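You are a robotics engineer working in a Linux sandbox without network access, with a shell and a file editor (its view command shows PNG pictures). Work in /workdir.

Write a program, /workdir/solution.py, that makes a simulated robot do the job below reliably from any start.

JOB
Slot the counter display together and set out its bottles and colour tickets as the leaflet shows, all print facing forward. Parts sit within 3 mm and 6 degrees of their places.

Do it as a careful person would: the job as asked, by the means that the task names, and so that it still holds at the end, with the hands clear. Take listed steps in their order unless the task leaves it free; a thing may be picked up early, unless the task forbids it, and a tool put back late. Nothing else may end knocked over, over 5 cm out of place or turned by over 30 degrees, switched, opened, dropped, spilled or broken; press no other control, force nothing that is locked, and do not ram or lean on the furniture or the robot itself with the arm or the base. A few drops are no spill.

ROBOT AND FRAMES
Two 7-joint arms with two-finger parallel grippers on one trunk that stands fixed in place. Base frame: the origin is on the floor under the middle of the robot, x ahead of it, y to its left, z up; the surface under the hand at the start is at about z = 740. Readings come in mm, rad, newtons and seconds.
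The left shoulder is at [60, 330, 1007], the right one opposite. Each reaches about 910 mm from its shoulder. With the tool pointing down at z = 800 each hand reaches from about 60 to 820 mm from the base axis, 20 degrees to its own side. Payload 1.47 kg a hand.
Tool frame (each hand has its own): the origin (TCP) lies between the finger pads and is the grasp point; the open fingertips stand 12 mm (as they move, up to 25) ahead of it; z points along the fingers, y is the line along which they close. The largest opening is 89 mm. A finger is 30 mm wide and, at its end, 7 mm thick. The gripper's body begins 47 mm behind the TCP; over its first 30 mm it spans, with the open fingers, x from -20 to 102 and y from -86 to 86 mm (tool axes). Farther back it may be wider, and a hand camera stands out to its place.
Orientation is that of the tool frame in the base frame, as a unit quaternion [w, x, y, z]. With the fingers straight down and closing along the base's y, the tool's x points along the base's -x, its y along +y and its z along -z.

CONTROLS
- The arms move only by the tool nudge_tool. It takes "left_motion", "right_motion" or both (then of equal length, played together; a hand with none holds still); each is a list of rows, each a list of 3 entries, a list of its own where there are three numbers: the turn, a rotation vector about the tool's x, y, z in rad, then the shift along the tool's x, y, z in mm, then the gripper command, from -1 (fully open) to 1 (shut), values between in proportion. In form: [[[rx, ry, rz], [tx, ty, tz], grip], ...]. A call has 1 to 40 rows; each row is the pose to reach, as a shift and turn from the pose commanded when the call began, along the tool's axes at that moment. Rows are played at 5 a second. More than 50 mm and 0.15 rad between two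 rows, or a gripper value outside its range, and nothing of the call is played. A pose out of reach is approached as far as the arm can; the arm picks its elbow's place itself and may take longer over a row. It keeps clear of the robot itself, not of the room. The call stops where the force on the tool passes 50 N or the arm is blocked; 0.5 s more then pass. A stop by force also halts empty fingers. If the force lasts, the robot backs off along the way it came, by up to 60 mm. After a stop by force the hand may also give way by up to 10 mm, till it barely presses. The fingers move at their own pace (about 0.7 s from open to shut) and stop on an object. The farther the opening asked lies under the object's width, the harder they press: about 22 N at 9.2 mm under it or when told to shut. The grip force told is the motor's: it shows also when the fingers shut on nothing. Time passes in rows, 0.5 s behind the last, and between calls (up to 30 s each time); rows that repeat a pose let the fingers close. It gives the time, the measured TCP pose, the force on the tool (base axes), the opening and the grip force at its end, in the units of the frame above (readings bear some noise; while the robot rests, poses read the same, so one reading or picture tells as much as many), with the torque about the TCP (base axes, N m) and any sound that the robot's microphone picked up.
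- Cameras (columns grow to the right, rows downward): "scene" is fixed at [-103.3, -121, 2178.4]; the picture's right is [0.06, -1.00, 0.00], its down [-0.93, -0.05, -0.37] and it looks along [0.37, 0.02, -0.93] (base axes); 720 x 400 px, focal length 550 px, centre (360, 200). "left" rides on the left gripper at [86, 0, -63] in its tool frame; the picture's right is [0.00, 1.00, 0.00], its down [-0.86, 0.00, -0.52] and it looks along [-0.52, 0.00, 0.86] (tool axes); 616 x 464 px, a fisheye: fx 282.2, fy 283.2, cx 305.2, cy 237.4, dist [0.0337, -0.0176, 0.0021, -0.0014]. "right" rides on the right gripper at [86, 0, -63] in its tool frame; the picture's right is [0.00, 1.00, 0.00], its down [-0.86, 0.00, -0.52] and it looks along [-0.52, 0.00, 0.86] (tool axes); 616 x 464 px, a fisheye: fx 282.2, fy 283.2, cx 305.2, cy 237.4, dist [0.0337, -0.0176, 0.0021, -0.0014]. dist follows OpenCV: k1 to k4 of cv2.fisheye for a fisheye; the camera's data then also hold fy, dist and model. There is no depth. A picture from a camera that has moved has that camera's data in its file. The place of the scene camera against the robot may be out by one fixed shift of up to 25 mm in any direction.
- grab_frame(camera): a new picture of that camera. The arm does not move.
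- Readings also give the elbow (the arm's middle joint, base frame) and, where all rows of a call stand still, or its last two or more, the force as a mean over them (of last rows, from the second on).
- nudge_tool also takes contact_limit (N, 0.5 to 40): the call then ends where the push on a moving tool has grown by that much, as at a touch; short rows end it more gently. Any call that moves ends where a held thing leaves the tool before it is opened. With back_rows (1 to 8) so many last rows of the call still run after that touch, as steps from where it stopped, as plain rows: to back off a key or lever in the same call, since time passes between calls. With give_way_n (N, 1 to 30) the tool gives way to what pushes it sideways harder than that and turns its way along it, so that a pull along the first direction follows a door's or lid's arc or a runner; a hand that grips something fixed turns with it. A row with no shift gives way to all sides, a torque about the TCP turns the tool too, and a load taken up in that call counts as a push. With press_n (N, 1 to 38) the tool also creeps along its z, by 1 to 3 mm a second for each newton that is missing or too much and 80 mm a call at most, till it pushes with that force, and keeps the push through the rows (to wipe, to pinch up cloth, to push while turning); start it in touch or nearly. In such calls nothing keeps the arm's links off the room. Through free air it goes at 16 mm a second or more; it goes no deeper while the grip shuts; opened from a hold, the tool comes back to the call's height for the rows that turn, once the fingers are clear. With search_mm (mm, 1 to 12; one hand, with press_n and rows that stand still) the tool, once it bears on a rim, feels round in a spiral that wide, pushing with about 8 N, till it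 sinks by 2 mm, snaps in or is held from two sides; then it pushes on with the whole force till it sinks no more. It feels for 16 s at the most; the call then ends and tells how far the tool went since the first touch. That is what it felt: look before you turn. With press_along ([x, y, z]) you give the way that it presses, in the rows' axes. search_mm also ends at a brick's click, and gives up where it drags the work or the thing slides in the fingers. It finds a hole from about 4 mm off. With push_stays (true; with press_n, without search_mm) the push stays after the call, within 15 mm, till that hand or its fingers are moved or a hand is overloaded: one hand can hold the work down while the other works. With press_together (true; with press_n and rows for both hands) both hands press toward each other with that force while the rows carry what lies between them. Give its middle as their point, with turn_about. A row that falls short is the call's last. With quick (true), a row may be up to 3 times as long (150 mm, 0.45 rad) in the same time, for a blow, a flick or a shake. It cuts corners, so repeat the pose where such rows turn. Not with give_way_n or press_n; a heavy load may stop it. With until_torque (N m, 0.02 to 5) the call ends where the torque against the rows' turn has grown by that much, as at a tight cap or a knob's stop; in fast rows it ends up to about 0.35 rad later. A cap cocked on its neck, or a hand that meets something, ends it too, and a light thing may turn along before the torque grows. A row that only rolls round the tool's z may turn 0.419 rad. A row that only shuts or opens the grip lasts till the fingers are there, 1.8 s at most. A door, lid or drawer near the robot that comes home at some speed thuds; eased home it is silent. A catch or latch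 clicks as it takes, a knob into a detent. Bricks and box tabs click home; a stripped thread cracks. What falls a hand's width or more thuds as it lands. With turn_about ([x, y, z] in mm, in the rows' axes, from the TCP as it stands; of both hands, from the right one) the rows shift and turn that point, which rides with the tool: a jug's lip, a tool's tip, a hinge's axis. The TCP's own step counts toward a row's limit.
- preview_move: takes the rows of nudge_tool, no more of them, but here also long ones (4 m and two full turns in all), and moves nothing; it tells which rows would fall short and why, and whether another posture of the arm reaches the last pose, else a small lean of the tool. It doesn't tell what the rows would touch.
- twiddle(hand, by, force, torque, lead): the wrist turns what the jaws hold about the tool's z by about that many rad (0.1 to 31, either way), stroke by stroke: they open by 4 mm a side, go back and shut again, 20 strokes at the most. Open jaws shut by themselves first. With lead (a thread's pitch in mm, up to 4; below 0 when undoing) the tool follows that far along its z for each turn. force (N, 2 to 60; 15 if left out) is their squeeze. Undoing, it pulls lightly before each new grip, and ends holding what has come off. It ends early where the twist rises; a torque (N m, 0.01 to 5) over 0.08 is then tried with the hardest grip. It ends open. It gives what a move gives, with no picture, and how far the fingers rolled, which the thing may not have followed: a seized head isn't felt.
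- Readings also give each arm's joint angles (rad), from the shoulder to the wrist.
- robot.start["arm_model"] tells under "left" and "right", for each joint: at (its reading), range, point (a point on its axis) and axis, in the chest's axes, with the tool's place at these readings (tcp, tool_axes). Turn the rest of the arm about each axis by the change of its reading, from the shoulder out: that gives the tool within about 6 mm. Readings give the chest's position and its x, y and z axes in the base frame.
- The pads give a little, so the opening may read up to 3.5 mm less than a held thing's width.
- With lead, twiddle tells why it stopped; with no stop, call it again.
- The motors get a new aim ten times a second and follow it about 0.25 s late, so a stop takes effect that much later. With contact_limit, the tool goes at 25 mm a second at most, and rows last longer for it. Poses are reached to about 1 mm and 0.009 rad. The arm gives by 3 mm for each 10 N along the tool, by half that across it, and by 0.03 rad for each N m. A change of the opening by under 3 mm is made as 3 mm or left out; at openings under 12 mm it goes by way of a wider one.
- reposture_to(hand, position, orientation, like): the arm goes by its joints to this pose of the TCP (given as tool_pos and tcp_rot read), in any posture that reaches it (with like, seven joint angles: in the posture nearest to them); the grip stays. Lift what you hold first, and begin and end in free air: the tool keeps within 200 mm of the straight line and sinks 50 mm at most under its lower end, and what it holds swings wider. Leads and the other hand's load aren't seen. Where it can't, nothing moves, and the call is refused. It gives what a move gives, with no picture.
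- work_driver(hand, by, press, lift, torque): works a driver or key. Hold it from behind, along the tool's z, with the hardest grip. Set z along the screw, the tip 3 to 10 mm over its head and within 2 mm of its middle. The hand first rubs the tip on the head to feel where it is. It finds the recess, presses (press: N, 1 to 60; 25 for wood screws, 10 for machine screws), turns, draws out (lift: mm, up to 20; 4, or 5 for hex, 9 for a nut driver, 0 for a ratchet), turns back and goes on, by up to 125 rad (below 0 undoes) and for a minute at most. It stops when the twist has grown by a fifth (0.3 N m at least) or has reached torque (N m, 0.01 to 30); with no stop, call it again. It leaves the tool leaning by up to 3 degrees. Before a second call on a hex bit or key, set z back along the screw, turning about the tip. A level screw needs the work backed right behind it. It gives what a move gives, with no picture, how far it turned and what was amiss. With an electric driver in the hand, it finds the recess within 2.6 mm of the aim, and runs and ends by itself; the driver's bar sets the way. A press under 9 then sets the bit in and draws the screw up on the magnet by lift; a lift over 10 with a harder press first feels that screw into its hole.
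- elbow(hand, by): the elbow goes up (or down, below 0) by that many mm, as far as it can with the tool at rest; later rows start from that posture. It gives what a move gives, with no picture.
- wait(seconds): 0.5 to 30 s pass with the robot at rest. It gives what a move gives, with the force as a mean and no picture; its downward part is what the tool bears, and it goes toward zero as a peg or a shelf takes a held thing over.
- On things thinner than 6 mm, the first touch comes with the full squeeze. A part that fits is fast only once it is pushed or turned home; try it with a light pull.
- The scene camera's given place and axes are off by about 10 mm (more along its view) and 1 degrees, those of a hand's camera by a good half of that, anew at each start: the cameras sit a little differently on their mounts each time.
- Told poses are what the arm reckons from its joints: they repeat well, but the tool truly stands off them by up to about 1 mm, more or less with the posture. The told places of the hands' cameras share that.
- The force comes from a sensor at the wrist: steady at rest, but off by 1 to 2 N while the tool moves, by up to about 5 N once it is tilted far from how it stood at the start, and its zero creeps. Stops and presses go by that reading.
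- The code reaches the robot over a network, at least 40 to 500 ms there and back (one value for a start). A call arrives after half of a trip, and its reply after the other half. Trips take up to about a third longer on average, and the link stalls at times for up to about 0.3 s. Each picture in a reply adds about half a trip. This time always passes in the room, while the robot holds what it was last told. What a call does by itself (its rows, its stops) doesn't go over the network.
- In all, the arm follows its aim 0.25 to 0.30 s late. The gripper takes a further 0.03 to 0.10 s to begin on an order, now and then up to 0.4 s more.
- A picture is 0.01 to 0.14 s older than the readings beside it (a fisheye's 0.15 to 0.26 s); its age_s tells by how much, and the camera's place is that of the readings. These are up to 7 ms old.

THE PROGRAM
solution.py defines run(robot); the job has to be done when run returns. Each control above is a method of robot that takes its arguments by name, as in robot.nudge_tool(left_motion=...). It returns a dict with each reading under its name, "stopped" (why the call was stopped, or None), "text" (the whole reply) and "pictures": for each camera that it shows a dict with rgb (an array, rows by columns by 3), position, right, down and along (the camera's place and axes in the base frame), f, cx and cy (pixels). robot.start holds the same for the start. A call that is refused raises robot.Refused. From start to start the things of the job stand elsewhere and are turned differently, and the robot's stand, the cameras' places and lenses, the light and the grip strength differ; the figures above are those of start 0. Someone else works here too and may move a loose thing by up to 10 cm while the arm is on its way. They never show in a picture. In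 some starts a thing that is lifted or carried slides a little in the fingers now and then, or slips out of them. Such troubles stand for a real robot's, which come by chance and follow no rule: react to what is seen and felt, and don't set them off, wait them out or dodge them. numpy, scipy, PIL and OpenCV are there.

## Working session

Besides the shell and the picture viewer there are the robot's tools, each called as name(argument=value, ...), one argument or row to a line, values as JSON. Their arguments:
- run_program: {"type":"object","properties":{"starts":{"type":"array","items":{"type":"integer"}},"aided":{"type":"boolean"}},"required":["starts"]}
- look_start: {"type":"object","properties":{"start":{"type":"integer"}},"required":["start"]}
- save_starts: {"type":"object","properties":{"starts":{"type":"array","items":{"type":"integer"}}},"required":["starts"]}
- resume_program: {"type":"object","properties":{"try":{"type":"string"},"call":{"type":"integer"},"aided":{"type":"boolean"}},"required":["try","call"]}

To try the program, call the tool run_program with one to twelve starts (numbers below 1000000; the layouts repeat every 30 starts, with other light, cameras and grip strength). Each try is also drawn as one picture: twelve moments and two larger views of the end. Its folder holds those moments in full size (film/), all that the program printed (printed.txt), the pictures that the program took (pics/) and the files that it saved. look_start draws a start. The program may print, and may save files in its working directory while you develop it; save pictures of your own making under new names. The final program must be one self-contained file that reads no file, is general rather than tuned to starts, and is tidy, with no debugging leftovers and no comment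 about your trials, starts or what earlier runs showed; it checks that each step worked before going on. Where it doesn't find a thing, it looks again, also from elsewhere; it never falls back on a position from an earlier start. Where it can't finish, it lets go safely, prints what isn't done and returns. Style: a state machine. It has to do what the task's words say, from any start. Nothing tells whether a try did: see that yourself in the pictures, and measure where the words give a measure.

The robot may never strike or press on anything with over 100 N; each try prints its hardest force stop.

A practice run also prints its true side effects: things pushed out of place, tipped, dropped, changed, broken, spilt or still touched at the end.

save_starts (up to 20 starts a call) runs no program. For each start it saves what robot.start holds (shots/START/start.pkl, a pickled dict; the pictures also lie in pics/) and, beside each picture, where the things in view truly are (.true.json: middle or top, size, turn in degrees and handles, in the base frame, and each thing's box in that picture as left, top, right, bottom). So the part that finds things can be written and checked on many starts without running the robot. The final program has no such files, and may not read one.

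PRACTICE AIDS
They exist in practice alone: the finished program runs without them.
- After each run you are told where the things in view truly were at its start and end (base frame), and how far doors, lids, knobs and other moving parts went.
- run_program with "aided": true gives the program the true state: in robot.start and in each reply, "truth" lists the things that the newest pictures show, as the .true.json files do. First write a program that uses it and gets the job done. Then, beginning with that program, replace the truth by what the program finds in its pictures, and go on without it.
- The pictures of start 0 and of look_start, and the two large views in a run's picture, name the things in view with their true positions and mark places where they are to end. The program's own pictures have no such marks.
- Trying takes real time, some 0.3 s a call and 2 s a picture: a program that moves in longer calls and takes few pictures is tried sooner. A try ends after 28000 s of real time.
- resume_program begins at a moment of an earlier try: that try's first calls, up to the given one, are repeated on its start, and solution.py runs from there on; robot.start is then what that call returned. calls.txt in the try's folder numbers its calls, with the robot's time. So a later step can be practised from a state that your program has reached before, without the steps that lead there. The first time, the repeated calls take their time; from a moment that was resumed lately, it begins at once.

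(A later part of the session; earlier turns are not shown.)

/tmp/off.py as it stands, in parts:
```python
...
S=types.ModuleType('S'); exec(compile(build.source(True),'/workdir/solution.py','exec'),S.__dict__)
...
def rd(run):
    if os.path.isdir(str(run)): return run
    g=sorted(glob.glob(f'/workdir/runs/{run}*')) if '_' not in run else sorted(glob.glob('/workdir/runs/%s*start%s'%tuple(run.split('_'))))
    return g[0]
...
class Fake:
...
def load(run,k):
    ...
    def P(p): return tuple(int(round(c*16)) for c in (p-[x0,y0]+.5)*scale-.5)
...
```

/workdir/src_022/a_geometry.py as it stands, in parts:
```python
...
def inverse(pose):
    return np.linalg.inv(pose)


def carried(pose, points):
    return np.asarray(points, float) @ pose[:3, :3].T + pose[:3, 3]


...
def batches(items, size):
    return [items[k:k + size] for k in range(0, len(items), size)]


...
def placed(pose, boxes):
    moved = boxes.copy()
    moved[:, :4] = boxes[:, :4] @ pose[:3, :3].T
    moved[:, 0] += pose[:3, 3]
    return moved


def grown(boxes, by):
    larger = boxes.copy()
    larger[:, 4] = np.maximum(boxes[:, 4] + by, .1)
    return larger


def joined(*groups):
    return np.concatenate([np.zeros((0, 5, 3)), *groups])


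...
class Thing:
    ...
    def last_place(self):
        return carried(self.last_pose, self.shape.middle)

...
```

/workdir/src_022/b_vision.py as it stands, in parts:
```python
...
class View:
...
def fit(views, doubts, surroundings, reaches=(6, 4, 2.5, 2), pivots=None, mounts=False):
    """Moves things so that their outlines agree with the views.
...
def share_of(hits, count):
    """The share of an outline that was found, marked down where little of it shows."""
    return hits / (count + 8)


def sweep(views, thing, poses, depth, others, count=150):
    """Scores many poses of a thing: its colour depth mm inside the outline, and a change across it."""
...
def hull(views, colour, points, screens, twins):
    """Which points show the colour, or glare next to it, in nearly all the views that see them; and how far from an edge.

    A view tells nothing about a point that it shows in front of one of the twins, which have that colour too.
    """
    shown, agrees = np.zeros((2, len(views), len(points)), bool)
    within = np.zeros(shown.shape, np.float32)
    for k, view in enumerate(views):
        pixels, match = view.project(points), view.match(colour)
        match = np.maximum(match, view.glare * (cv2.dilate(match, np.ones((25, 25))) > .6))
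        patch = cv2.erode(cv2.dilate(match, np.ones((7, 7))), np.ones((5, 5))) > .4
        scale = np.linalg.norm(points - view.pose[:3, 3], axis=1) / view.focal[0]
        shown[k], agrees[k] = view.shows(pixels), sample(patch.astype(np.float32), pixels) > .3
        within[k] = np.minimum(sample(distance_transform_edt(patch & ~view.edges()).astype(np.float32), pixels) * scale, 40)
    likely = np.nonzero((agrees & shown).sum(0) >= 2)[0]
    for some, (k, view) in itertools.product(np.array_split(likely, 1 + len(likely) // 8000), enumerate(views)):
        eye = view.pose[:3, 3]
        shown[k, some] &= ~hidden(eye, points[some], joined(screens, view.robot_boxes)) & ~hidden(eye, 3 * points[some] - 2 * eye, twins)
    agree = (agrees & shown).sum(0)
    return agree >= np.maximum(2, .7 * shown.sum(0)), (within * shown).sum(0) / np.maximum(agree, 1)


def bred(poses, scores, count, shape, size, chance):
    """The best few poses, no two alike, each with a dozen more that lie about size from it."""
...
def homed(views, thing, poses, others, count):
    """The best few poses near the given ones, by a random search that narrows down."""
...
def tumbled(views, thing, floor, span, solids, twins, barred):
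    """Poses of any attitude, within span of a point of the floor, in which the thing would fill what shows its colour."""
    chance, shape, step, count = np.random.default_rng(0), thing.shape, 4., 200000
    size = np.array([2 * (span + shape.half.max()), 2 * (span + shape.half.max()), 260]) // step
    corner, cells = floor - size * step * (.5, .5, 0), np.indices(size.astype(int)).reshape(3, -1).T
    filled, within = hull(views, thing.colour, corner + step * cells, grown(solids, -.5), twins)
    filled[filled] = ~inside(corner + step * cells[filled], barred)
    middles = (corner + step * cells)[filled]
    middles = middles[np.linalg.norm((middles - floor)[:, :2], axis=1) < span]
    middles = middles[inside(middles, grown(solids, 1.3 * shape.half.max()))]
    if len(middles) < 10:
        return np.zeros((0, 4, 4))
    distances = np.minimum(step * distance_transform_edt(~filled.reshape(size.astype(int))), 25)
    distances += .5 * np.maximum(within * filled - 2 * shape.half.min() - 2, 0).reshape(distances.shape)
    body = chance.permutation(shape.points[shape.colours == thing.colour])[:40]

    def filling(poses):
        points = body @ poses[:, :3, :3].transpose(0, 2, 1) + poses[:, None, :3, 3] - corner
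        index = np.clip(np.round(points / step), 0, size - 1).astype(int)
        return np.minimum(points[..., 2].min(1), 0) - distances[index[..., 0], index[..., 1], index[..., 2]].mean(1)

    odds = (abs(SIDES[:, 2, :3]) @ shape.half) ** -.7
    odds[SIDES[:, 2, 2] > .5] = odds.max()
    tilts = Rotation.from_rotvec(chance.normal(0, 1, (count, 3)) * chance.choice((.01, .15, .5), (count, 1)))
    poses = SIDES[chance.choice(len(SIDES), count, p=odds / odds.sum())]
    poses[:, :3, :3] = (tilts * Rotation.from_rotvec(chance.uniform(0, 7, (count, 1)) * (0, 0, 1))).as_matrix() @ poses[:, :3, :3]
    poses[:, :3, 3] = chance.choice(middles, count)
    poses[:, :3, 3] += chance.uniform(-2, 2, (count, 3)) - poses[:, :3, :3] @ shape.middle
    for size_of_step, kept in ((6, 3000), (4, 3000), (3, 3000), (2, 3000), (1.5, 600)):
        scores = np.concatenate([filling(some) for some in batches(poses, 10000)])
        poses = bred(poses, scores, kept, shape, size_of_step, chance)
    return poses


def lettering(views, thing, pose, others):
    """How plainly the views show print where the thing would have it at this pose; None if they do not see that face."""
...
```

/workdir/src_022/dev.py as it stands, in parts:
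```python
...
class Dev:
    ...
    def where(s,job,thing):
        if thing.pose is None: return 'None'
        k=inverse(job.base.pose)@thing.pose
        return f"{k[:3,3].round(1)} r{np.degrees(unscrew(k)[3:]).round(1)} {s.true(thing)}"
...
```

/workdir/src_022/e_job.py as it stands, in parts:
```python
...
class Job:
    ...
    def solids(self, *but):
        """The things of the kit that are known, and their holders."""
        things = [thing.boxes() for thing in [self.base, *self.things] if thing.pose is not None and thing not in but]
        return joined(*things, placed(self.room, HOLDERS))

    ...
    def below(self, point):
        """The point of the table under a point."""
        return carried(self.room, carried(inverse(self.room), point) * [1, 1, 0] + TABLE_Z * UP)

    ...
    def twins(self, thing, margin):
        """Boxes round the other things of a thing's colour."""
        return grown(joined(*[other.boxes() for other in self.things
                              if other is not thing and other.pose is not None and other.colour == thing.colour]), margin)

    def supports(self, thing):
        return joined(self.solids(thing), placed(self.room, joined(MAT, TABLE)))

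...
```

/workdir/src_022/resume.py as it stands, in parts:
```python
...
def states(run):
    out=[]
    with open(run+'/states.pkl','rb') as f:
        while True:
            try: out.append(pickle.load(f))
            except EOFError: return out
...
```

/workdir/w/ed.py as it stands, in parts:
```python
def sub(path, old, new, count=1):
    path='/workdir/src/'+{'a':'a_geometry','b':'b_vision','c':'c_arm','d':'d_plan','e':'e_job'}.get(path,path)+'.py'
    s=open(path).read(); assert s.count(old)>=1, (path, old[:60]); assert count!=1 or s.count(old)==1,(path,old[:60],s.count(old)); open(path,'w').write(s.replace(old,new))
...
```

```bash
cd /workdir/w; cat off.py | head -70; cat t6.py t7.py; grep -n "white ticket\|small white" ../runs/022_start128/log.txt | sed -n '1,200p' | cut -c1-170 | tail -60
```

```text
"""offline helpers: S = solution namespace; pics(run); load(run, fNNN); overlay"""
import sys,glob,json,pickle,os,types,numpy as np,cv2
sys.path.insert(0,'/workdir/src'); import build
S=types.ModuleType('S'); exec(compile(build.source(True),'/workdir/solution.py','exec'),S.__dict__)
S.DEV.note=lambda *a: print(*a) if S.DEV.loud else None
S.DEV.loud=True; S.DEV.save=False
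def rd(run):
    if os.path.isdir(str(run)): return run
    g=sorted(glob.glob(f'/workdir/runs/{run}*')) if '_' not in run else sorted(glob.glob('/workdir/runs/%s*start%s'%tuple(run.split('_'))))
    return g[0]
def pic(path):
    j=json.load(open(path[:-4]+'.json')); j=j.get('camera',j) if isinstance(j.get('camera'),dict) else j
    p={k:(np.array(v) if isinstance(v,list) else v) for k,v in j.items()}
    p['rgb']=cv2.imread(path)[...,::-1].copy(); p['hand']=path.split('_')[-1][:-4]; return p
def picfiles(run): return [None]+[f for f in sorted(glob.glob(rd(run)+'/pics/*.png'),key=lambda f:int(os.path.basename(f).split('_')[0])) if not os.path.basename(f).startswith('000')]
class Fake:
    class Refused(Exception): pass
    def __init__(s,i=0): s.start=pickle.load(open(f'/workdir/shots/{i}/start.pkl','rb'))
def job(i=0): return S.Job(Fake(i))
def load(run,k):
    d=pickle.load(open(glob.glob(rd(run)+f'/f{k:03d}_*.pkl')[0],'rb')); J=job(); F=picfiles(run); V=[]
    J.link.reading={**J.link.reading,**d['reading']}
    for t in [J.base,*J.things]: t.pose=d['poses'][t.name]
    for v in d['views']:
        cam=getattr(J,v['hand']).camera; cam.mount=v['mount']; cam.balance=v['balance']
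        p=pic(F[v['index']]); assert np.linalg.norm(p['position']-v['told'][:3,3])<.5,(p['position'],v['told'])
        w=S.View(p,cam,v['robot']); w.told=v['told']; w.error=v['error']; w.index=v['index']; w.raw=p['rgb']; V.append(w)
    J.room=J.base.pose; J.by={t.name:t for t in [J.base,*J.things]}
    return J,V,[J.by[n] for n in d['things']],d
def overlay(v,things,solids,scale=2,crop=None,reach=2,edges=True,raw=False):
    img=np.clip(v.rgb*215,0,255).astype(np.uint8) if not raw else v.raw
    x0=y0=0
    if crop is not None:
        x0,y0,x1,y1=[int(c) for c in crop]; pad=cv2.copyMakeBorder(img,400,400,400,400,0); img=pad[y0+400:y1+400,x0+400:x1+400]
    img=cv2.resize(img,None,fx=scale,fy=scale,interpolation=cv2.INTER_CUBIC)
    def P(p): return tuple(int(round(c*16)) for c in (p-[x0,y0]+.5)*scale-.5)
    for t in things:
        if t.pose is None: continue
        o=solids(t); w,pts,n=S.visible(v,t,o)
        if not len(w): continue
        _,local,_,seen,across,trust=S.trace(v,t,o,reach)
        px=v.project(S.carried(t.pose,local)); good=abs(((seen-px)*across).sum(1))<1.1
        for p in v.project(pts):
            ok=len(px) and (np.linalg.norm(px[good]-p,axis=1)<.01).any()
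            cv2.circle(img,P(p),int(16*(1 if scale<3 else 1.5)),(0,200,0) if ok else (255,0,0),-1,cv2.LINE_AA,4)
    return img
def focus(v,t,margin=25,size=None):
    p=v.project(S.carried(t.pose,t.shape.points.astype(float))); p=np.clip(p,0,[616,464]); c=(p.min(0)+p.max(0))/2; h=(size or (p.max(0)-p.min(0)).max()/2+margin)
    return [*(c-h),*(c+h)]
def upright(v,img):
    a=v.pose[:3,:3].T@[0,0,1]; b=v.pose[:3,:3].T@[1,0,0]
    d=a[:2] if np.hypot(*a[:2])>.35 else b[:2]
    k=int(round(np.degrees(np.arctan2(d[0],-d[1]))/90))%4
    return np.ascontiguousarray(np.rot90(img,k))
def sheet(imgs,path='/workdir/w/a.png',cols=2):
    h=max(i.shape[0] for i in imgs); w=max(i.shape[1] for i in imgs); cols=min(cols,len(imgs)); rows=-(-len(imgs)//cols)
    out=np.zeros((rows*h,cols*w,3),np.uint8)
    for k,i in enumerate(imgs): out[k//cols*h:k//cols*h+i.shape[0],k%cols*w:k%cols*w+i.shape[1]]=i
    cv2.imwrite(path,out[...,::-1])
if __name__=='__main__':
    # off.py run f1 f2 ... : zoomed overlays of the first thing in each dump
    run=sys.argv[1]; imgs=[]; size=int(os.environ.get('SZ',520))
    for k in sys.argv[2:]:
        J,V,T,d=load(run,int(k))
        for v in V:
            if os.environ.get('FULL'): imgs.append(upright(v,overlay(v,T,J.solids,size/616))); continue
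            c=focus(v,T[0]); imgs.append(upright(v,overlay(v,T,J.solids,size/(int(c[2])-int(c[0])),c)))
    sheet(imgs,cols=int(os.environ.get('COLS',3)))
# python t6.py run dump name span : locate a missing thing offline from a stock dump
from off import *
import time,resume
np.set_printoptions(suppress=True,linewidth=200)
for a in sys.argv[1:]:
    run,k,*rest=a.split(':'); J,V,T,d=load(run,int(k)); t=T[0]
    st=[s for s in resume.states(rd(run)) if s['k']<int(k) and s['state']=='search'][-1]
    t.last_pose=st['things'][t.name]['last_pose']; J.room=st['job']['room']
    notes=[]; S.DEV.note=lambda *a:notes.append(' '.join(str(x) for x in a)); t0=time.time()
    J.locate(t,V,.55,int(rest[0]) if rest else 130)
    print(a,len(V),*[n for n in notes if not n.startswith('print')],round(time.time()-t0),'s',flush=True)
    if t.pose is not None:
        def crop(v):
            c=focus(v,t,25); return upright(v,overlay(v,[t],J.solids,400/(int(c[2])-int(c[0])),c))
        sheet([crop(v) for v in V],'/tmp/t6_%s.png'%k,cols=3)
from off import *
imgs=[]
for k in sys.argv[2:]:
    J,V,T,d=load(sys.argv[1],int(k))
    imgs+=[upright(v,cv2.resize(v.raw,None,fx=float(os.environ.get('F',.75)),fy=float(os.environ.get('F',.75)),interpolation=cv2.INTER_AREA)) for v in V]
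sheet(imgs,cols=int(os.environ.get('COLS',3)))
364:2899 #1325 == make_way small white bottle real 6098
365:2899 #1325 NOTE no grasp small white bottle
366:2899 #1325 == approach small white bottle real 6098
368:2899 #1325 == make_way small white bottle real 6101
369:2899 #1325 NOTE no grasp small white bottle
370:2899 #1325 == search small white bottle real 6101
371:2985 #1347 found small white bottle [0.29, 0.27, 0.27, 0.29, 0.9] [-127.9  -59.3   -2.3] r[-71.3  68.1  71.2] err [ 0.5 -1.1 -0.4] tilt 90
372:2985 #1347 == approach small white bottle real 6267
374:2985 #1347 == make_way small white bottle real 6270
375:2985 #1347 NOTE no grasp small white bottle
376:2985 #1347 == approach small white bottle real 6270
378:2985 #1347 == make_way small white bottle real 6272
379:2985 #1347 NOTE no grasp small white bottle
380:2985 #1347 == search small white bottle real 6272
381:3073 #1371 found small white bottle [0.3, 0.27, 0.28, 0.3, 0.89] [-127.9  -59.2   -2.3] r[-71.3  68.   71.2] err [ 0.6 -1.  -0.4] tilt 90
418:3433 #1511 == approach white ticket real 6756
419:3433 #1511 plan white ticket 0 2.8 right [-11.   0.  42.] 0 0 34  lean 14 0
422:3453 #1520 NOTE harness drop white ticket 3 10 [-173.  -97.   61.]
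423:3457 #1522 TROUBLE the white ticket left the fingers
424:3457 #1522 == recover white ticket real 6783
425:3493 #1543 == search white ticket real 6812
426:3554 #1570 print white ticket [3, 1, 1, 3, None, None, None, None]
427:3554 #1570 print white ticket [0, 0, 0, 0, None, None, None, None]
428:3554 #1570 print white ticket [None, None, None, None, 5, 0, 0, 0]
429:3554 #1570 print white ticket [None, None, None, None, 0, 2, 1, 0]
430:3554 #1570 found white ticket [0.2, 0.34, 0.41, 0.36, -0.49] None
431:3586 #1583 print white ticket [None, None, None, None, None, None, None, None]
432:3586 #1583 print white ticket [None, None, None, None, None, None, None, None]
433:3586 #1583 print white ticket [None, None, None, None, None, None, None, None]
434:3586 #1583 print white ticket [None, None, None, None, None, None, None, None]
435:3586 #1583 found white ticket [0.37, 0.43, 0.37, 0.62, -0.59] [-84.4 -26.1  -4. ] r[-0.  -6.8  0.9] 
436:3586 #1583 == approach white ticket real 6911
437:3586 #1583 plan white ticket 0 3.1 right [-11.   0.  42.] 1 0 34  lean 14 0
439:3597 #1586 == search white ticket real 6919
440:3653 #1612 print white ticket [None, None, None, None, 7, 1, 0, 2]
441:3653 #1612 print white ticket [None, None, None, None, 4, 8, 0, 2]
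442:3653 #1612 print white ticket [None, None, None, None, 7, 0, 1, 2]
443:3653 #1612 print white ticket [None, None, None, None, 9, 4, 7, 1]
444:3653 #1612 found white ticket [0.3, 0.4, 0.55, -0.46] None
445:3698 #1632 print white ticket [None, None, None, None, None, None, None, None]
446:3698 #1632 print white ticket [None, None, None, None, None, None, None, None]
447:3698 #1632 print white ticket [None, None, None, None, None, None, None, None]
448:3698 #1632 print white ticket [None, None, None, None, None, None, None, None]
449:3698 #1632 found white ticket [0.36, 0.55, 0.37, 0.76, -0.6] [-84.6 -26.7  -0.1] r[ 0.  -7.7  0.9] 
450:3698 #1632 == approach white ticket real 7020
451:3698 #1632 plan white ticket 3 3.4 left [-5.  0. 41.] 1 0 34  lean 8 0
454:3721 #1640 == back_off white ticket real 7040
455:3721 #1640 NOTE back off white ticket
456:3726 #1643 == search white ticket real 7044
457:3793 #1673 print white ticket [5, 3, 6, 0, None, None, None, None]
458:3793 #1673 print white ticket [None, None, None, None, 2, 2, 5, 5]
459:3793 #1673 print white ticket [2, 1, 0, 1, None, None, None, None]
460:3793 #1673 print white ticket [4, 0, 9, 3, None, None, None, None]
461:3793 #1673 found white ticket [0.29, 0.42, 0.52, -0.48] None
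462:3835 #1691 print white ticket [None, None, None, None, None, None, None, None]
463:3835 #1691 print white ticket [None, None, None, None, None, None, None, None]
464:3835 #1691 print white ticket [None, None, None, None, None, None, None, None]
465:3835 #1691 print white ticket [None, None, None, None, None, None, None, None]
466:3835 #1691 found white ticket [0.32, 0.52, 0.38, 0.77, -0.51] [-84.5 -26.3  -0.1] r[-0.  -7.9  0.9] 
643:4365 #2011 END ['small white bottle', 'amber ticket', 'blue ticket', 'white ticket'] troubles 17 pics 279 real 8552 MB 395
```

```bash
cd /workdir/w; ls ../runs/022_start128/ | grep "f10\|f09[89]" | tr '\n' ' '; F=.75 python t7.py 022_128 101
```

```text
f098_stock.pkl f099_close.pkl f100_hover.pkl f101_stock.pkl f102_stock.pkl f103_hover.pkl f104_stock.pkl f105_stock.pkl f106_hover.pkl f107_stock.pkl f108_stock.pkl f109_hover.pkl 
```

View /workdir/w/a.png

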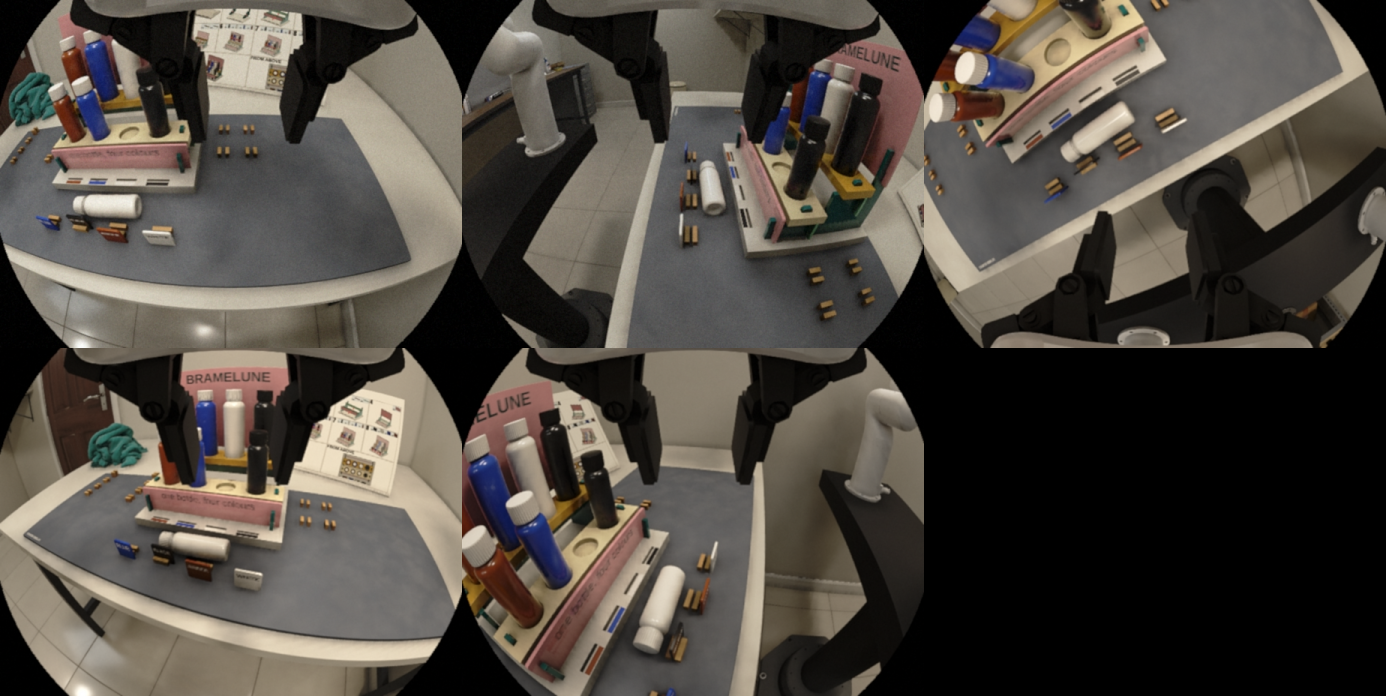

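```bash
cd /workdir/w; sed -n '305,362p' ../runs/022_start128/log.txt | cut -c1-190; grep -n "small blue" ../runs/022_start134/log.txt | sed -n 2,12p | cut -c1-170
```

```text
2250 #1103   low -2.5 [0. 0. 0.] MET [0.2 0.2 0.9] [-1.  1.  5.]
2258 #1110 f78 inspect 2 0.66 moved [0.  0.3 0.4] [ 0.5 -0.1  0. ] [-28.7 -78.6  37.9] r[ 0.5 -0.1  0. ] err [ 0.1 -0.8 -0.2] tilt 0
2258 #1110 misfit 0.61 0.51
2258 #1110 == approach small white bottle real 4706
2281 #1113 plan small white bottle 1 2.5 right [-17.  -0.  62.] 90 105 32 odd lean 73 0
2289 #1117 f79 hover 1 0.82 moved [-0.3 -0.1 -0. ] [-0.5  0.4 -0. ] [ -36.3 -440.4  -10.7] r[ 69.   69.6 -68.8] err [-0.9 -0.3 -0.2] tilt 90
2297 #1121 closed 31.2 32 [1.6, 0.0, -0.7]
2307 #1126 f80 held 1 0.85 moved [ 0.1 -0.6 -0.8] [ 0.4 -0.2 -0. ] err [-1.1 -0.3  0.4] tilt 0
2316 #1131   low -2.5 [0. 0. 0.] MET [0.8 0.1 0.6] [-2. -5.  3.]
2327 #1138 f81 inspect 2 0.85 moved [0.5 0.2 0.2] [ 0.1  0.1 -0. ] [ -99.7 -265.5  -17.8] r[  0.1  -0.  -75. ] err [-0.3 -0.3  0.5] tilt 0
2327 #1138 misfit 0.59 0.12
2327 #1138 == approach small white bottle real 4800
2350 #1146 plan small white bottle 0 0.4 left [ -1.  -2. 113.] 165 165 26.4  lean 12 0
2357 #1151 f82 hover 1 0.88 moved [ 1.2  1.2 -0.2] [-0. -0.  0.] [ -98.2 -266.3  -18. ] r[  0.1  -0.  -75. ] err [ 1.2 -1.1  0.3] tilt 0
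2365 #1155 closed 26.7 26.4 [-0.5, -0.3, 1.3]
2371 #1157 NOTE harness drop small white bottle 24 43 [-37. -54. 338.]
2373 #1158 SOUND heard: thud, thud
2375 #1159 TROUBLE the small white bottle left the fingers
2375 #1159 == recover small white bottle real 4865
2381 #1161 == search small white bottle real 4870
2422 #1181 found small white bottle [0.32, 0.3, 0.3, 0.31, 0.92] [-127.3  -60.3   -2.2] r[-75.1  65.4  75. ] err [ 0.4 -0.5 -0.3] tilt 90
2422 #1181 == approach small white bottle real 5033
2422 #1181 plan small white bottle 3 12.9 left [-18.   0.  80.] -82 -75 32 odd lean 55 0
2462 #1185 f84 hover 1 0.89 moved [ 0.3 -1.   0.3] [-0.1  0.  -0. ] [-126.4  -59.9   -2.5] r[-75.1  65.4  75.1] err [ 1.3 -0.1 -0.5] tilt 90
2474 #1189 closed 33.3 32 [-10.8, 1.5, 7.7]
2480 #1192 == back_off small white bottle real 5130
2480 #1192 NOTE back off small white bottle
2485 #1195 == search small white bottle real 5140
2545 #1219 found small white bottle [0.29, 0.3, 0.3, 0.25, 0.9] [-128.9  -59.    -2.2] r[-73.1  66.8  73. ] err [ 0.4 -0.9 -0.3] tilt 90
2545 #1219 == approach small white bottle real 5307
2545 #1219 plan small white bottle 3 21.4 left [-18.   0.  80.] 95 90 32 odd lean 55 0
2587 #1223 f86 hover 1 0.89 moved [-0.1 -0.5  0.7] [-0.2  0.1 -0. ] [-128.4  -58.2   -2. ] r[-73.3  66.8  73.1] err [ 0.7 -0.2 -0.2] tilt 90
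2599 #1227 closed 36.3 32 [-14.0, -0.5, 8.1]
2599 #1227 == back_off small white bottle real 5382
2599 #1227 NOTE back off small white bottle
2604 #1230 == search small white bottle real 5400
2662 #1253 found small white bottle [0.27, 0.3, 0.32, 0.26, 0.88] [-136.2  -59.8   -2.3] r[-71.3  68.   71.3] err [ 0.2 -0.6 -0.4] tilt 90
2662 #1253 == approach small white bottle real 5565
2662 #1253 plan small white bottle 6 10.2 left [-17.   0.  74.] 93 -150 32 odd lean 45 0
2704 #1257 f88 hover 1 0.86 moved [-0.1 -0.3  0.6] [-0.1 -0.2  0. ] [-135.9  -59.2   -2.2] r[-71.3  67.8  71.5] err [ 0.4  0.  -0.1] tilt 90
2716 #1261 closed 36.0 32 [-6.5, -0.3, 7.3]
2716 #1261 == back_off small white bottle real 5628
2716 #1261 NOTE back off small white bottle
2722 #1264 == search small white bottle real 5640
2780 #1289 found small white bottle [0.33, 0.3, 0.3, 0.26, 0.9] [-135.5  -59.6   -2.5] r[-71.6  67.8  71.6] err [ 0.6 -1.4 -0.5] tilt 90
2780 #1289 == approach small white bottle real 5812
2780 #1289 plan small white bottle 6 10.2 left [-17.   0.  74.] 93 -135 32 odd lean 45 0
2822 #1293 f90 hover 1 0.86 moved [-0.3 -0.2  0.7] [-0.2  0.2 -0. ] [-135.3  -58.9   -2.2] r[-71.9  67.8  71.7] err [ 0.6 -0.7 -0.3] tilt 90
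2834 #1297 closed 34.8 32 [-8.0, 1.4, 7.4]
2834 #1297 == back_off small white bottle real 5873
2834 #1297 NOTE back off small white bottle
2840 #1300 == search small white bottle real 5883
2899 #1325 found small white bottle [0.33, 0.31, 0.26, 0.27, 0.92] [-127.9  -59.3   -2.2] r[-71.3  68.   71.3] err [ 0.5 -1.  -0.3] tilt 90
2899 #1325 == approach small white bottle real 6050
2899 #1325 NOTE no relay
2899 #1325 == make_way small white bottle real 6053
2899 #1325 NOTE no grasp small white bottle
2899 #1325 == approach small white bottle real 6096
172:1374 #698 == approach small blue bottle real 2937
173:1383 #703 plan small blue bottle 0 0.3 right [ -3.   0. 113.] -180 -180 26.4  lean 12 0
176:1403 #713 NOTE harness drop small blue bottle 5 14 [-162. -150.   88.]
177:1407 #715 TROUBLE the small blue bottle left the fingers
178:1407 #715 == recover small blue bottle real 2991
179:1412 #717 == search small blue bottle real 2997
180:1454 #739 found small blue bottle [0.32, 0.3, 0.29, 0.27, 0.82] [-135.7 -144.    -2.2] r[-57.9  75.9  57.8] err [0.4 0.3 0.6] tilt 90
199:1596 #812 == approach small blue bottle real 3348
201:1596 #812 == make_way small blue bottle real 3351
202:1596 #812 NOTE no grasp small blue bottle
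219:1767 #887 == approach small blue bottle real 3692
```

```bash
cd /workdir/w; cat v2.py; cat ed.py; cat two.sh
```

```text
from fall import *
C=cases(); out={}
for i in [int(a) for a in sys.argv[1:]]:
    run,k=C[i]; J,V,T,d=load(run,k); t=T[0]; t0=time.time(); print(i,run,k,len(V),end=' ')
    t.pose=None; t.last_pose=frame(d['extra']['last'])@J.room@inverse(frame(J.room[:3,3]))@frame(-t.shape.middle); S.DEV.truth=d['extra']['truth']
    notes=[]; S.DEV.note=lambda *a:notes.append(' '.join(str(x) for x in a))
    J.locate(t,V,.55,130)
    print(*[n for n in notes if not n.startswith('print')],[n for n in notes if n.startswith('print')][:1],'mine',t.pose is not None and round(np.degrees(np.arccos(t.pose[2,2]))),round(time.time()-t0),'s',flush=True)
    pickle.dump((t.pose,t.astray),open(f'/tmp/v2_{i}.pkl','wb'))
def sub(path, old, new, count=1):
    path='/workdir/src/'+{'a':'a_geometry','b':'b_vision','c':'c_arm','d':'d_plan','e':'e_job'}.get(path,path)+'.py'
    s=open(path).read(); assert s.count(old)>=1, (path, old[:60]); assert count!=1 or s.count(old)==1,(path,old[:60],s.count(old)); open(path,'w').write(s.replace(old,new))
def between(path,a,b,new):
    path='/workdir/src/'+{'a':'a_geometry','b':'b_vision','c':'c_arm','d':'d_plan','e':'e_job'}.get(path,path)+'.py'
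    s=open(path).read(); i=s.index(a); j=s.index(b,i); open(path,'w').write(s[:i]+new+s[j:])
cd /workdir/w; export OMP_NUM_THREADS=1 OPENBLAS_NUM_THREADS=1; P=$1; shift
echo "$@" | tr ' ' '\n' | xargs -P2 -I{} sh -c "timeout 140 python $P {} > '/tmp/two_{}.txt' 2>&1"
for i in "$@"; do cat /tmp/two_$i.txt | cut -c1-220 | tail -${T:-4}; done
```

```bash
cd /workdir/w; cat > e1.py <<'E'
from ed import *
sub('b','''    """Which points show the colour, or glare next to it, in nearly all the views that see them; and how far from an edge.

''','''    """Which points show the colour, or glare next to it, in nearly all the views that see them; in how many; and how far from an edge.

''')
sub('b',"likely = np.nonzero((agrees & shown).sum(0) >= 2)[0]","likely = np.nonzero((agrees & shown).any(0))[0]")
sub('b',"return agree >= np.maximum(2, .7 * shown.sum(0)), (within","return agree >= .7 * shown.sum(0), agree, (within")
sub('b','''    filled, within = hull(views, thing.colour, corner + step * cells, grown(solids, -.5), twins)
''','''    possible, witnesses, within = hull(views, thing.colour, corner + step * cells, grown(solids, -.5), twins)
    filled = possible & (witnesses >= 2)
''')
sub('b',"distances = np.minimum(step * distance_transform_edt(~filled.reshape(size.astype(int))), 25)","distances = np.minimum(step * distance_transform_edt(~filled.reshape(size.astype(int))), np.where(possible, 4, 25).reshape(size.astype(int)))")
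E
python e1.py; T=2 bash two.sh t6.py 022_125:19 022_125:20 022_128:101 022_135:86; ls ../runs/022_start135/ | grep f08
```

```text
022_125:19 3 found header sign [0.34, -0.39] None 4 s
022_125:20 4 found header sign [0.24, -0.42] None 5 s
022_128:101 5 found white ticket [0.2, 0.34, 0.41, -0.51] None 7 s
022_135:86 5 found white ticket [0.26, 0.25, -0.47] None 7 s
f080_stock.pkl
f081_close.pkl
f082_hover.pkl
f083_held.pkl
f084_inspect.pkl
f085_hover.pkl
f086_stock.pkl
f087_hover.pkl
f088_stock.pkl
f089_stock.pkl
```

```bash
cd /workdir/w; cat > t8.py <<'E'
# debug tumbled: python t8.py run dump 'true pose expr'
from off import *
import time,resume
np.set_printoptions(suppress=True,linewidth=200,precision=2)
run,k=sys.argv[1].split(':'); J,V,T,d=load(run,int(k)); t=T[0]
st=[s for s in resume.states(rd(run)) if s['k']<int(k) and s['state']=='search'][-1]
t.last_pose=st['things'][t.name]['last_pose']; J.room=st['job']['room']
true=eval(sys.argv[2],dict(vars(S),room=J.room)); t.pose=true
h=S.fit(V,{t:S.LOOSE},J.solids)[t]; true=t.pose; t.pose=None
print('fit at truth',h,S.share_of(*h),(S.inverse(J.room)@true)[:3,3],'last',S.carried(S.inverse(J.room),t.last_place()))
others=J.solids(t); barred=S.joined(S.grown(others,3),S.placed(J.room,S.LEAFLET))
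poses=S.tumbled(V,t,J.below(t.last_place()),130,J.supports(t),J.twins(t,1.5),barred)
def near(P): 
    c=P[:,:3,:3]@t.shape.middle+P[:,:3,3]; dd=np.linalg.norm(c-S.carried(true,t.shape.middle),axis=1); a=np.degrees(np.arccos(np.minimum(abs(P[:,:3,0]@true[:3,0]),1)))
    return dd,a
dd,a=near(poses); print(len(poses),'near',((dd<8)&(a<15)).sum(),'min d',dd.min())
pts=S.carried(true,t.shape.points); p,w,wi=S.hull(V,t.colour,pts,S.grown(J.supports(t),-.5),J.twins(t,1.5)); print('possible',p.mean(),'filled',(p&(w>=2)).mean(),'within',wi.mean(),wi.max())
scr=S.joined(others,J.twins(t,3.5))
for dep in (5,3,2): print(dep,'sweep true',S.sweep(V,t,np.array([true]*2),dep,scr)[0],'best',np.sort(np.concatenate([S.sweep(V,t,b,dep,scr) for b in S.batches(poses,3000)]))[-3:])
c=S.carried(S.inverse(J.room),poses[:,:3,:3]@t.shape.middle+poses[:,:3,3]); u,n=np.unique((c/30).round().astype(int),axis=0,return_counts=True); print([(tuple((30*u[i]).tolist()),int(n[i])) for i in np.argsort(-n)[:8]])
H=np.array(S.homed(V,t,poses,scr,4)); print('homed',near(H))
E
python t8.py 022_125:19 "frame((809,386,805))@turn('y',44.5)@shift(0,0,-80)"; python t8.py 022_128:101 "room@shift(-172.5,-96,-18)"
```

```text
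fit at truth (np.float64(197.5), 219) 0.8700440528634361 [ 67.19 290.15 -15.86] last [ 82.87 290.44 161.68]
7800 near 0 min d 14.62318661556102
possible 0.9766666666666667 filled 0.3566666666666667 within 0.9410061167180538 9.797736167907715
5 sweep true 0.5710744006388705 best [0.43 0.44 0.44]
3 sweep true 0.5863470069133987 best [0.36 0.36 0.37]
2 sweep true 0.5616832657099459 best [0.3  0.3  0.31]
[((150, 300, 30), 4848), ((150, 270, 30), 2186), ((150, 300, 0), 261), ((150, 270, 0), 171), ((180, 300, 30), 158), ((180, 270, 30), 88), ((180, 270, 0), 40), ((180, 300, 0), 35)]
homed (array([23.6 , 39.35, 26.41, 23.43]), array([13.77, 36.9 , 26.08, 22.25]))
fit at truth (np.float64(210.0), 230) 0.8823529411764706 [-172.73  -99.09  -17.17] last [-150.64  -78.21   80.17]
7800 near 0 min d 53.4598181809126
possible 1.0 filled 1.0 within 0.08380592339368456 0.5126367092132569
5 sweep true 0.48559332230319524 best [0.46 0.46 0.46]
3 sweep true 0.5652625981697255 best [0.41 0.42 0.44]
2 sweep true 0.5540886584199306 best [0.37 0.37 0.39]
[((-120, -30, 30), 2356), ((-120, 0, 30), 1648), ((-90, -30, 30), 1142), ((-240, -90, 0), 661), ((-120, 30, 30), 494), ((-120, -30, 60), 423), ((-240, -60, 0), 247), ((-90, 0, 30), 154)]
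homed (array([ 91.48,  93.03,  86.81, 100.32]), array([21.79, 24.42, 16.12, 23.63]))
```

```bash
cd /workdir/w; cat > e2.py <<'E'
from ed import *
sub('b',"np.where(possible, 4, 25)","np.where(possible, 3, 25)")
sub('b','''    for size_of_step, kept in ((6, 3000), (4, 3000), (3, 3000), (2, 3000), (1.5, 600)):
        scores = np.concatenate([filling(some) for some in batches(poses, 10000)])
        poses = bred(poses, scores, kept, shape, size_of_step, chance)
    return poses
''','''    for size_of_step, kept in ((6, 3000), (4, 3000), (3, 3000), (2, 3000), (1.5, 600)):
        scores = np.concatenate([filling(some) for some in batches(poses, 10000)])
        best = np.argsort(-scores)[:20000]
        outlines = np.concatenate([sweep(views, thing, some, 2 + size_of_step / 2, solids, 40) for some in batches(poses[best], 4000)])
        poses = bred(poses[best], scores[best] + 12 * outlines, kept, shape, size_of_step, chance)
    return poses
''')
E
python e2.py; time python t8.py 022_125:19 "frame((809,386,805))@turn('y',44.5)@shift(0,0,-80)"; time python t8.py 022_128:101 "room@shift(-172.5,-96,-18)"
```

```text
fit at truth (np.float64(197.5), 219) 0.8700440528634361 [ 67.19 290.15 -15.86] last [ 82.87 290.44 161.68]
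7800 near 102 min d 0.7761453638384691
possible 0.9766666666666667 filled 0.3566666666666667 within 0.9410061167180538 9.797736167907715
5 sweep true 0.5710744006388705 best [0.51 0.51 0.51]
3 sweep true 0.5863470069133987 best [0.45 0.46 0.48]
2 sweep true 0.5616832657099459 best [0.37 0.4  0.41]
[((150, 300, 30), 5844), ((150, 300, 0), 604), ((120, 300, 30), 542), ((150, 270, 30), 400), ((180, 270, 0), 124), ((150, 270, 0), 72), ((180, 300, 0), 58), ((210, 270, 0), 48)]
homed (array([ 0.65,  9.44,  8.38, 10.05]), array([ 1.14, 13.37,  7.96,  4.22]))
fit at truth (np.float64(210.0), 230) 0.8823529411764706 [-172.73  -99.09  -17.17] last [-150.64  -78.21   80.17]
7800 near 73 min d 2.2623315045865486
possible 1.0 filled 1.0 within 0.08380592339368456 0.5126367092132569
5 sweep true 0.48559332230319524 best [0.5 0.5 0.5]
3 sweep true 0.5652625981697255 best [0.49 0.49 0.51]
2 sweep true 0.5540886584199306 best [0.44 0.44 0.45]
[((-120, -60, 30), 3299), ((-120, -30, 30), 2741), ((-90, -60, 30), 494), ((-90, -90, 30), 447), ((-90, -30, 30), 243), ((-180, -90, 0), 127), ((-120, -90, 30), 82), ((-120, 0, 30), 78)]
homed (array([0.82, 1.23, 3.79, 3.22]), array([1.92, 1.25, 5.  , 2.38]))
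real	0m13.103s
user	0m23.941s
sys	0m0.264s

real	0m20.491s
user	0m37.543s
sys	0m0.156s
```

```bash
cd /workdir/w; T=1 bash two.sh v2.py $(seq 0 35) | cut -c1-150 | sed 's/r\[[^]]*\]//'
```

```text
0 018_60 3 5 found left side panel [0.2, -0.75] [  18.  -128.8    0.6]  err [ 0.   1.  -1.5] tilt 0 [] mine 0 14 s
1 018_60 5 5 found right side panel [0.82] [  18.8 -216.2  -17.5]  err [-0.3  0.7 -1.7] tilt 0 [] mine 0 0 s
2 018_62 3 5 found left side panel [-0.77] [-11.    7.5   1.6]  err [-0.3 -0.1 -1.6] tilt 90 [] mine 89 13 s
3 018_62 5 5 found right side panel [-0.84] [-10.8   7.7   2.5]  err [-0.3  0.1 -2.5] tilt 90 [] mine 91 12 s
4 018_64 3 5 found left side panel [-0.71] [  7.2 -74.3  -0.8]  err [ 1.1 -0.1 -0.3] tilt 0 [] mine 0 13 s
5 018_64 5 5 found right side panel [-0.67] [  19.9 -214.3   -2.8]  err [ 2.  -0.7 -0.8] tilt 95 [] mine 96 14 s
6 018_66 3 5 found left side panel [0.19, -0.83] [  18.  -168.7  -11.5]  err [-0.4  0.6 -0.6] tilt 22 [] mine 21 13 s
7 018_66 5 5 found right side panel [0.22, 0.66, -0.7] [  18.3 -169.1  -11.8]  err [-0.1  0.1 -0.7] tilt 21 [] mine 21 14 s
8 018_67 7 5 found right side panel [-0.73] [  18.8 -196.9   -7.7]  err [ 0.6 -1.2 -0.8] tilt 82 [] mine 81 13 s
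9 018_69 11 5 found middle rail [-0.82] [-8.8  0.   9.6]  err [0.4 1.  0.3] tilt 4 [] mine 4 14 s
10 018_69 13 5 found rear rail [-0.86] [-9.   0.1  9.4]  err [0.4 0.1 0. ] tilt 4 [] mine 4 15 s
11 018_69 15 5 found header sign [-0.84] [-22.  289.   -3.6]  err [0.  0.5 0.4] tilt 90 ['print header sign [0, None]'] mine 90 15
12 018_69 19 5 found front sign [0.86] [ 57.4 290.4 -17.8]  err [0.3 0.3 0.7] tilt 0 [] mine 0 0 s
13 018_70 3 5 found left side panel [-0.81] [14.1 -9.   2.3]  err [-0.   0.3 -0.9] tilt 90 [] mine 90 13 s
14 018_70 5 5 found right side panel [-0.77] [  21.  -203.4   -8. ]  err [ 0.6  0.2 -1.1] tilt 82 [] mine 81 13 s
15 018_71 11 5 found middle rail [0.33, -0.82] [-16.9  57.   23.5]  err [0.6 0.4 0.3] tilt 11 [] mine 11 15 s
16 018_71 13 5 found rear rail [-0.78] [ 38.3 143.4  49.2]  err [ 0.6  0.3 -0.4] tilt 50 [] mine 49 16 s
17 018_71 15 3 found header sign [0.23, -0.85] [ 23.9 289.4 -11. ]  err [0.5 0.2 0.2] tilt 29 ['print header sign [None, 23]'] mine 2
18 018_71 17 3 found front sign [0.13, 0.06] None ['print front sign [7, None]'] mine False 10 s
19 018_71 19 5 found cream tier [0.15, 0.29, 0.32, 0.33, -0.85] [-55.3  88.6   5.4]  err [ 1.1  0.1 -0.6] tilt 0 [] mine 1 49 s
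20 018_71 21 5 found gold tier [0.86] [-138.6  253.9  -18.4]  err [ 0.9  0.3 -0.5] tilt 0 [] mine 0 7 s
21 018_72 3 5 found left side panel [0.84] [  17.  -170.   -18.3]  err [ 0.2 -0.9 -0.1] tilt 4 [] mine 4 0 s
22 018_72 5 5 found right side panel [0.78] [  16.8 -170.   -18. ]  err [ 0.1 -0.9  0.2] tilt 4 [] mine 4 0 s
23 018_73 3 5 found left side panel [0.18, -0.81] [  4.7 -45.    2. ]  err [-0.5  0.5 -0.4] tilt 90 [] mine 90 13 s
24 018_73 5 5 found right side panel [0.84] [  18.8 -215.8  -18.1]  err [ 0.  -0.  -0.3] tilt 0 [] mine 0 0 s
25 018_74 39 5 found tall amber bottle [0.84] [  -6.  -275.9  -17.6]  err [-0.8  0.3  0.3] tilt 0 [] mine 0 1 s
26 018_74 50 5 found small amber bottle [0.81] [-109.3 -175.5  -17.5]  err [-0.8  0.6  0.8] tilt 0 [] mine 0 0 s
27 018_74 52 5 found small blue bottle [0.23, 0.2, 0.16, 0.18, 0.86] [-139.  -123.9   -2.2]  err [-0.5  0.2  0.3] tilt 90 [] mine 
28 018_74 54 5 found small white bottle [0.89] [-163.  -334.2  -18. ]  err [-0.8  0.1  0.6] tilt 0 [] mine 0 7 s
29 018_74 56 5 found small black bottle [0.18, 0.16, 0.15, 0.14, 0.76, 0.76, 0.76, 0.43, -0.71] [ -61.7 -298.8   -2.1]  err [-0.6 
30 018_74 58 5 found amber ticket [-0.82] [-173.   -44.6   -1.3]   ['print amber ticket [None, None, None, None, 55, 0, 0, 3]'] mine 
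31 018_74 60 5 found blue ticket [-0.89] [-123.    49.    -0.5]   ['print blue ticket [None, None, None, None, 1, 0, 23, 2]'] mine 90
32 018_74 62 5 found white ticket [0.24, 0.38, 0.9] [-160.7  -96.2  -17.9]   [] mine 1 0 s
33 018_74 64 5 found black ticket [-0.74] [-146.7   20.5   -3. ]   ['print black ticket [2, 8, 59, 6, None, None, None, None]'] mi
34 018_75 3 5 found left side panel [-0.76] [-11.5  47.1   2.6]  err [-0.  -0.8  0.1] tilt 90 [] mine 90 12 s
35 018_75 5 5 found right side panel [0.83] [  18.  -216.3  -18.5]  err [ 0.7 -0.4  0.4] tilt 0 [] mine 0 0 s
```

```bash
cd /workdir/w; ls ../runs/022_start126 | grep stock | tr '\n' ' '; grep -n "white ticket" ../runs/022_start126/log.txt | grep -v print | head -8 | cut -c1-170;  T=2 bash two.sh t6.py 022_125:19 022_125:20 022_128:101 022_135:86
```

```text
f046_stock.pkl f057_stock.pkl f065_stock.pkl f070_stock.pkl f073_stock.pkl f076_stock.pkl f078_stock.pkl f080_stock.pkl f081_stock.pkl f083_stock.pkl f085_stock.pkl f087_stock.pkl f090_stock.pkl f091_stock.pkl f092_stock.pkl f093_stock.pkl f096_stock.pkl f097_stock.pkl f098_stock.pkl f099_stock.pkl f102_stock.pkl 22: 127 #68 found white ticket [0.86] [-160.4  -95.9  -18.1] r[-0.1 -1.  -0.1] 
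273:2079 #1100 == approach white ticket real 3906
274:2092 #1107 plan white ticket 0 2.9 right [-11.   0.  42.] 0 0 34  lean 14 0
277:2119 #1119 NOTE harness drop white ticket 5 8 [-122.  -61.   52.]
279:2122 #1121 TROUBLE the white ticket left the fingers
280:2122 #1121 == recover white ticket real 3967
281:2143 #1130 == search white ticket real 3992
286:2197 #1158 found white ticket [0.29, 0.28, 0.46, 0.48, -0.55] [-104.   -94.    34.9] r[ -6.1 154.7  65.9] 
022_125:19 3 found header sign [0.34, -0.81] [ 67.  290.1 -15.6] r[-0.1 46.3 -0.1]  8 s
022_125:20 4 found header sign [0.24, -0.38] None 11 s
022_128:101 5 found white ticket [0.2, 0.34, 0.41, -0.82] [-172.7  -98.2  -17. ] r[2.7 0.8 0.4]  15 s
022_135:86 5 found white ticket [0.26, 0.25, -0.83] [-146.5  -75.9  -17.5] r[ 0.  -1.8  0.1]  15 s
```

```bash
cd /workdir/w; T=2 bash two.sh t6.py 022_126:76 022_126:78; sed -n '286,400p' ../runs/022_start126/log.txt | grep -v "print\|   low" | cut -c1-150 | grep -n "found\|TROUBLE\|NOTE\|plan\|close\|held" | grep -v "None$" | head -60
```

```text
022_126:76 5 found white ticket [0.29, 0.28, 0.46, -0.6] [-98.6 -43.9   8.5] r[  16.7   57.2 -165. ]  15 s
022_126:78 3 found white ticket [0.34, 0.37, 0.63, 0.06] [-160.8 -105.1  -18. ] r[ 0.1 -1.3 -1.5]  1 s
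1:2197 #1158 found white ticket [0.29, 0.28, 0.46, 0.48, -0.55] [-104.   -94.    34.9] r[ -6.1 154.7  65.9] 
2:2254 #1180 f77 close 9 0.51 moved [-1.1 17.2 18.1] [  -0.8  125.1 -128.4] [-102.5  -69.    35. ] r[137.1  -7.3  13.6] 
3:2276 #1191 found white ticket [0.34, 0.37, 0.63, 0.69, -0.48] [-84.5 -25.8   2. ] r[-0.  -7.9  0.5] 
5:2276 #1191 plan white ticket 0 3.1 right [-11.   0.  42.] 1 0 34  lean 14 0
9:2372 #1237 found white ticket [0.31, 0.36, 0.69, -0.55] [-160.9 -105.4  -18. ] r[ 0.  -0.3 -2. ] 
11:2372 #1237 plan white ticket 3 3.8 left [-11.   0.  42.] -2 0 34  lean 14 0
14:2445 #1269 found white ticket [0.24, 0.31, 0.58, 0.32, -0.76] [-107.9  -20.8   35.2] r[177.9  -0.8  25.1] 
15:2501 #1292 f84 close 9 0.46 moved [ 9.  -8.4  5. ] [-32.7 -12.8  -4.3] [-97.8 -12.5  32.8] r[146.8  -1.2   3.5] 
16:2530 #1311 found white ticket [0.34, 0.38, 0.69, -0.53] [-160.9 -105.2  -18. ] r[ 0.   0.5 -2.3] 
18:2530 #1311 plan black ticket 0 3.7 right [-11.   0.  42.] 0 0 34  lean 14 0
20:2546 #1318 closed 34.0 34 [0.8, 1.1, 0.4]
21:2549 #1320 NOTE harness drop black ticket 6 7 [-84. -78.  42.]
22:2553 #1322 TROUBLE the black ticket left the fingers
25:2629 #1358 found black ticket [-0.73] [-131.9  -62.5  -17.2] r[-124.1   -0.1 -126.4] 
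26:2687 #1381 f88 close 9 0.8 moved [ 0.3 -0.  -0.1] [-0.4 -1.7 -1.8] [-132.   -62.5  -16.9] r[-127.    -1.8 -125.7] 
29:2703 #1384 plan amber ticket 0 2.5 right [24.  0.  0.] 2 False 34.0 odd lean 90 0
32:2731 #1395 closed 34.0 34.0 [0.6, 0.7, 1.4]
35:2738 #1398 STOP stopped in row 5 (right hand): the held thing left the tool; the commanded pose is now the measured 
37:2738 #1398 TROUBLE the amber ticket left the fingers
43:2908 #1486 found amber ticket [-0.58] [-85.4  69.7 -15.8] r[-25.1  58.8 159.7] 
44:2973 #1515 f94 close 9 0.7 moved [ 2.   1.1 -0.8] [19.9 -2.4  7.6] [-87.3  68.4 -16.4] r[-15.7  88.4 150.7] 
46:2973 #1515 plan amber ticket 3 10.3 left [ 0. 33. 42.] -89 90 3.0 odd lean 50 0
48:3002 #1523 closed 0.0 3.0 [0.9, 0.4, -0.8]
49:3004 #1524 TROUBLE the amber ticket left the fingers
52:3085 #1559 found amber ticket [-0.63] [ 74.  -14.5 116.1] r[ -96.8 -106.3   -2.9] 
```

```bash
cd /workdir/w; F=.75 python t7.py 022_126 76
```

```text
(no output)
```

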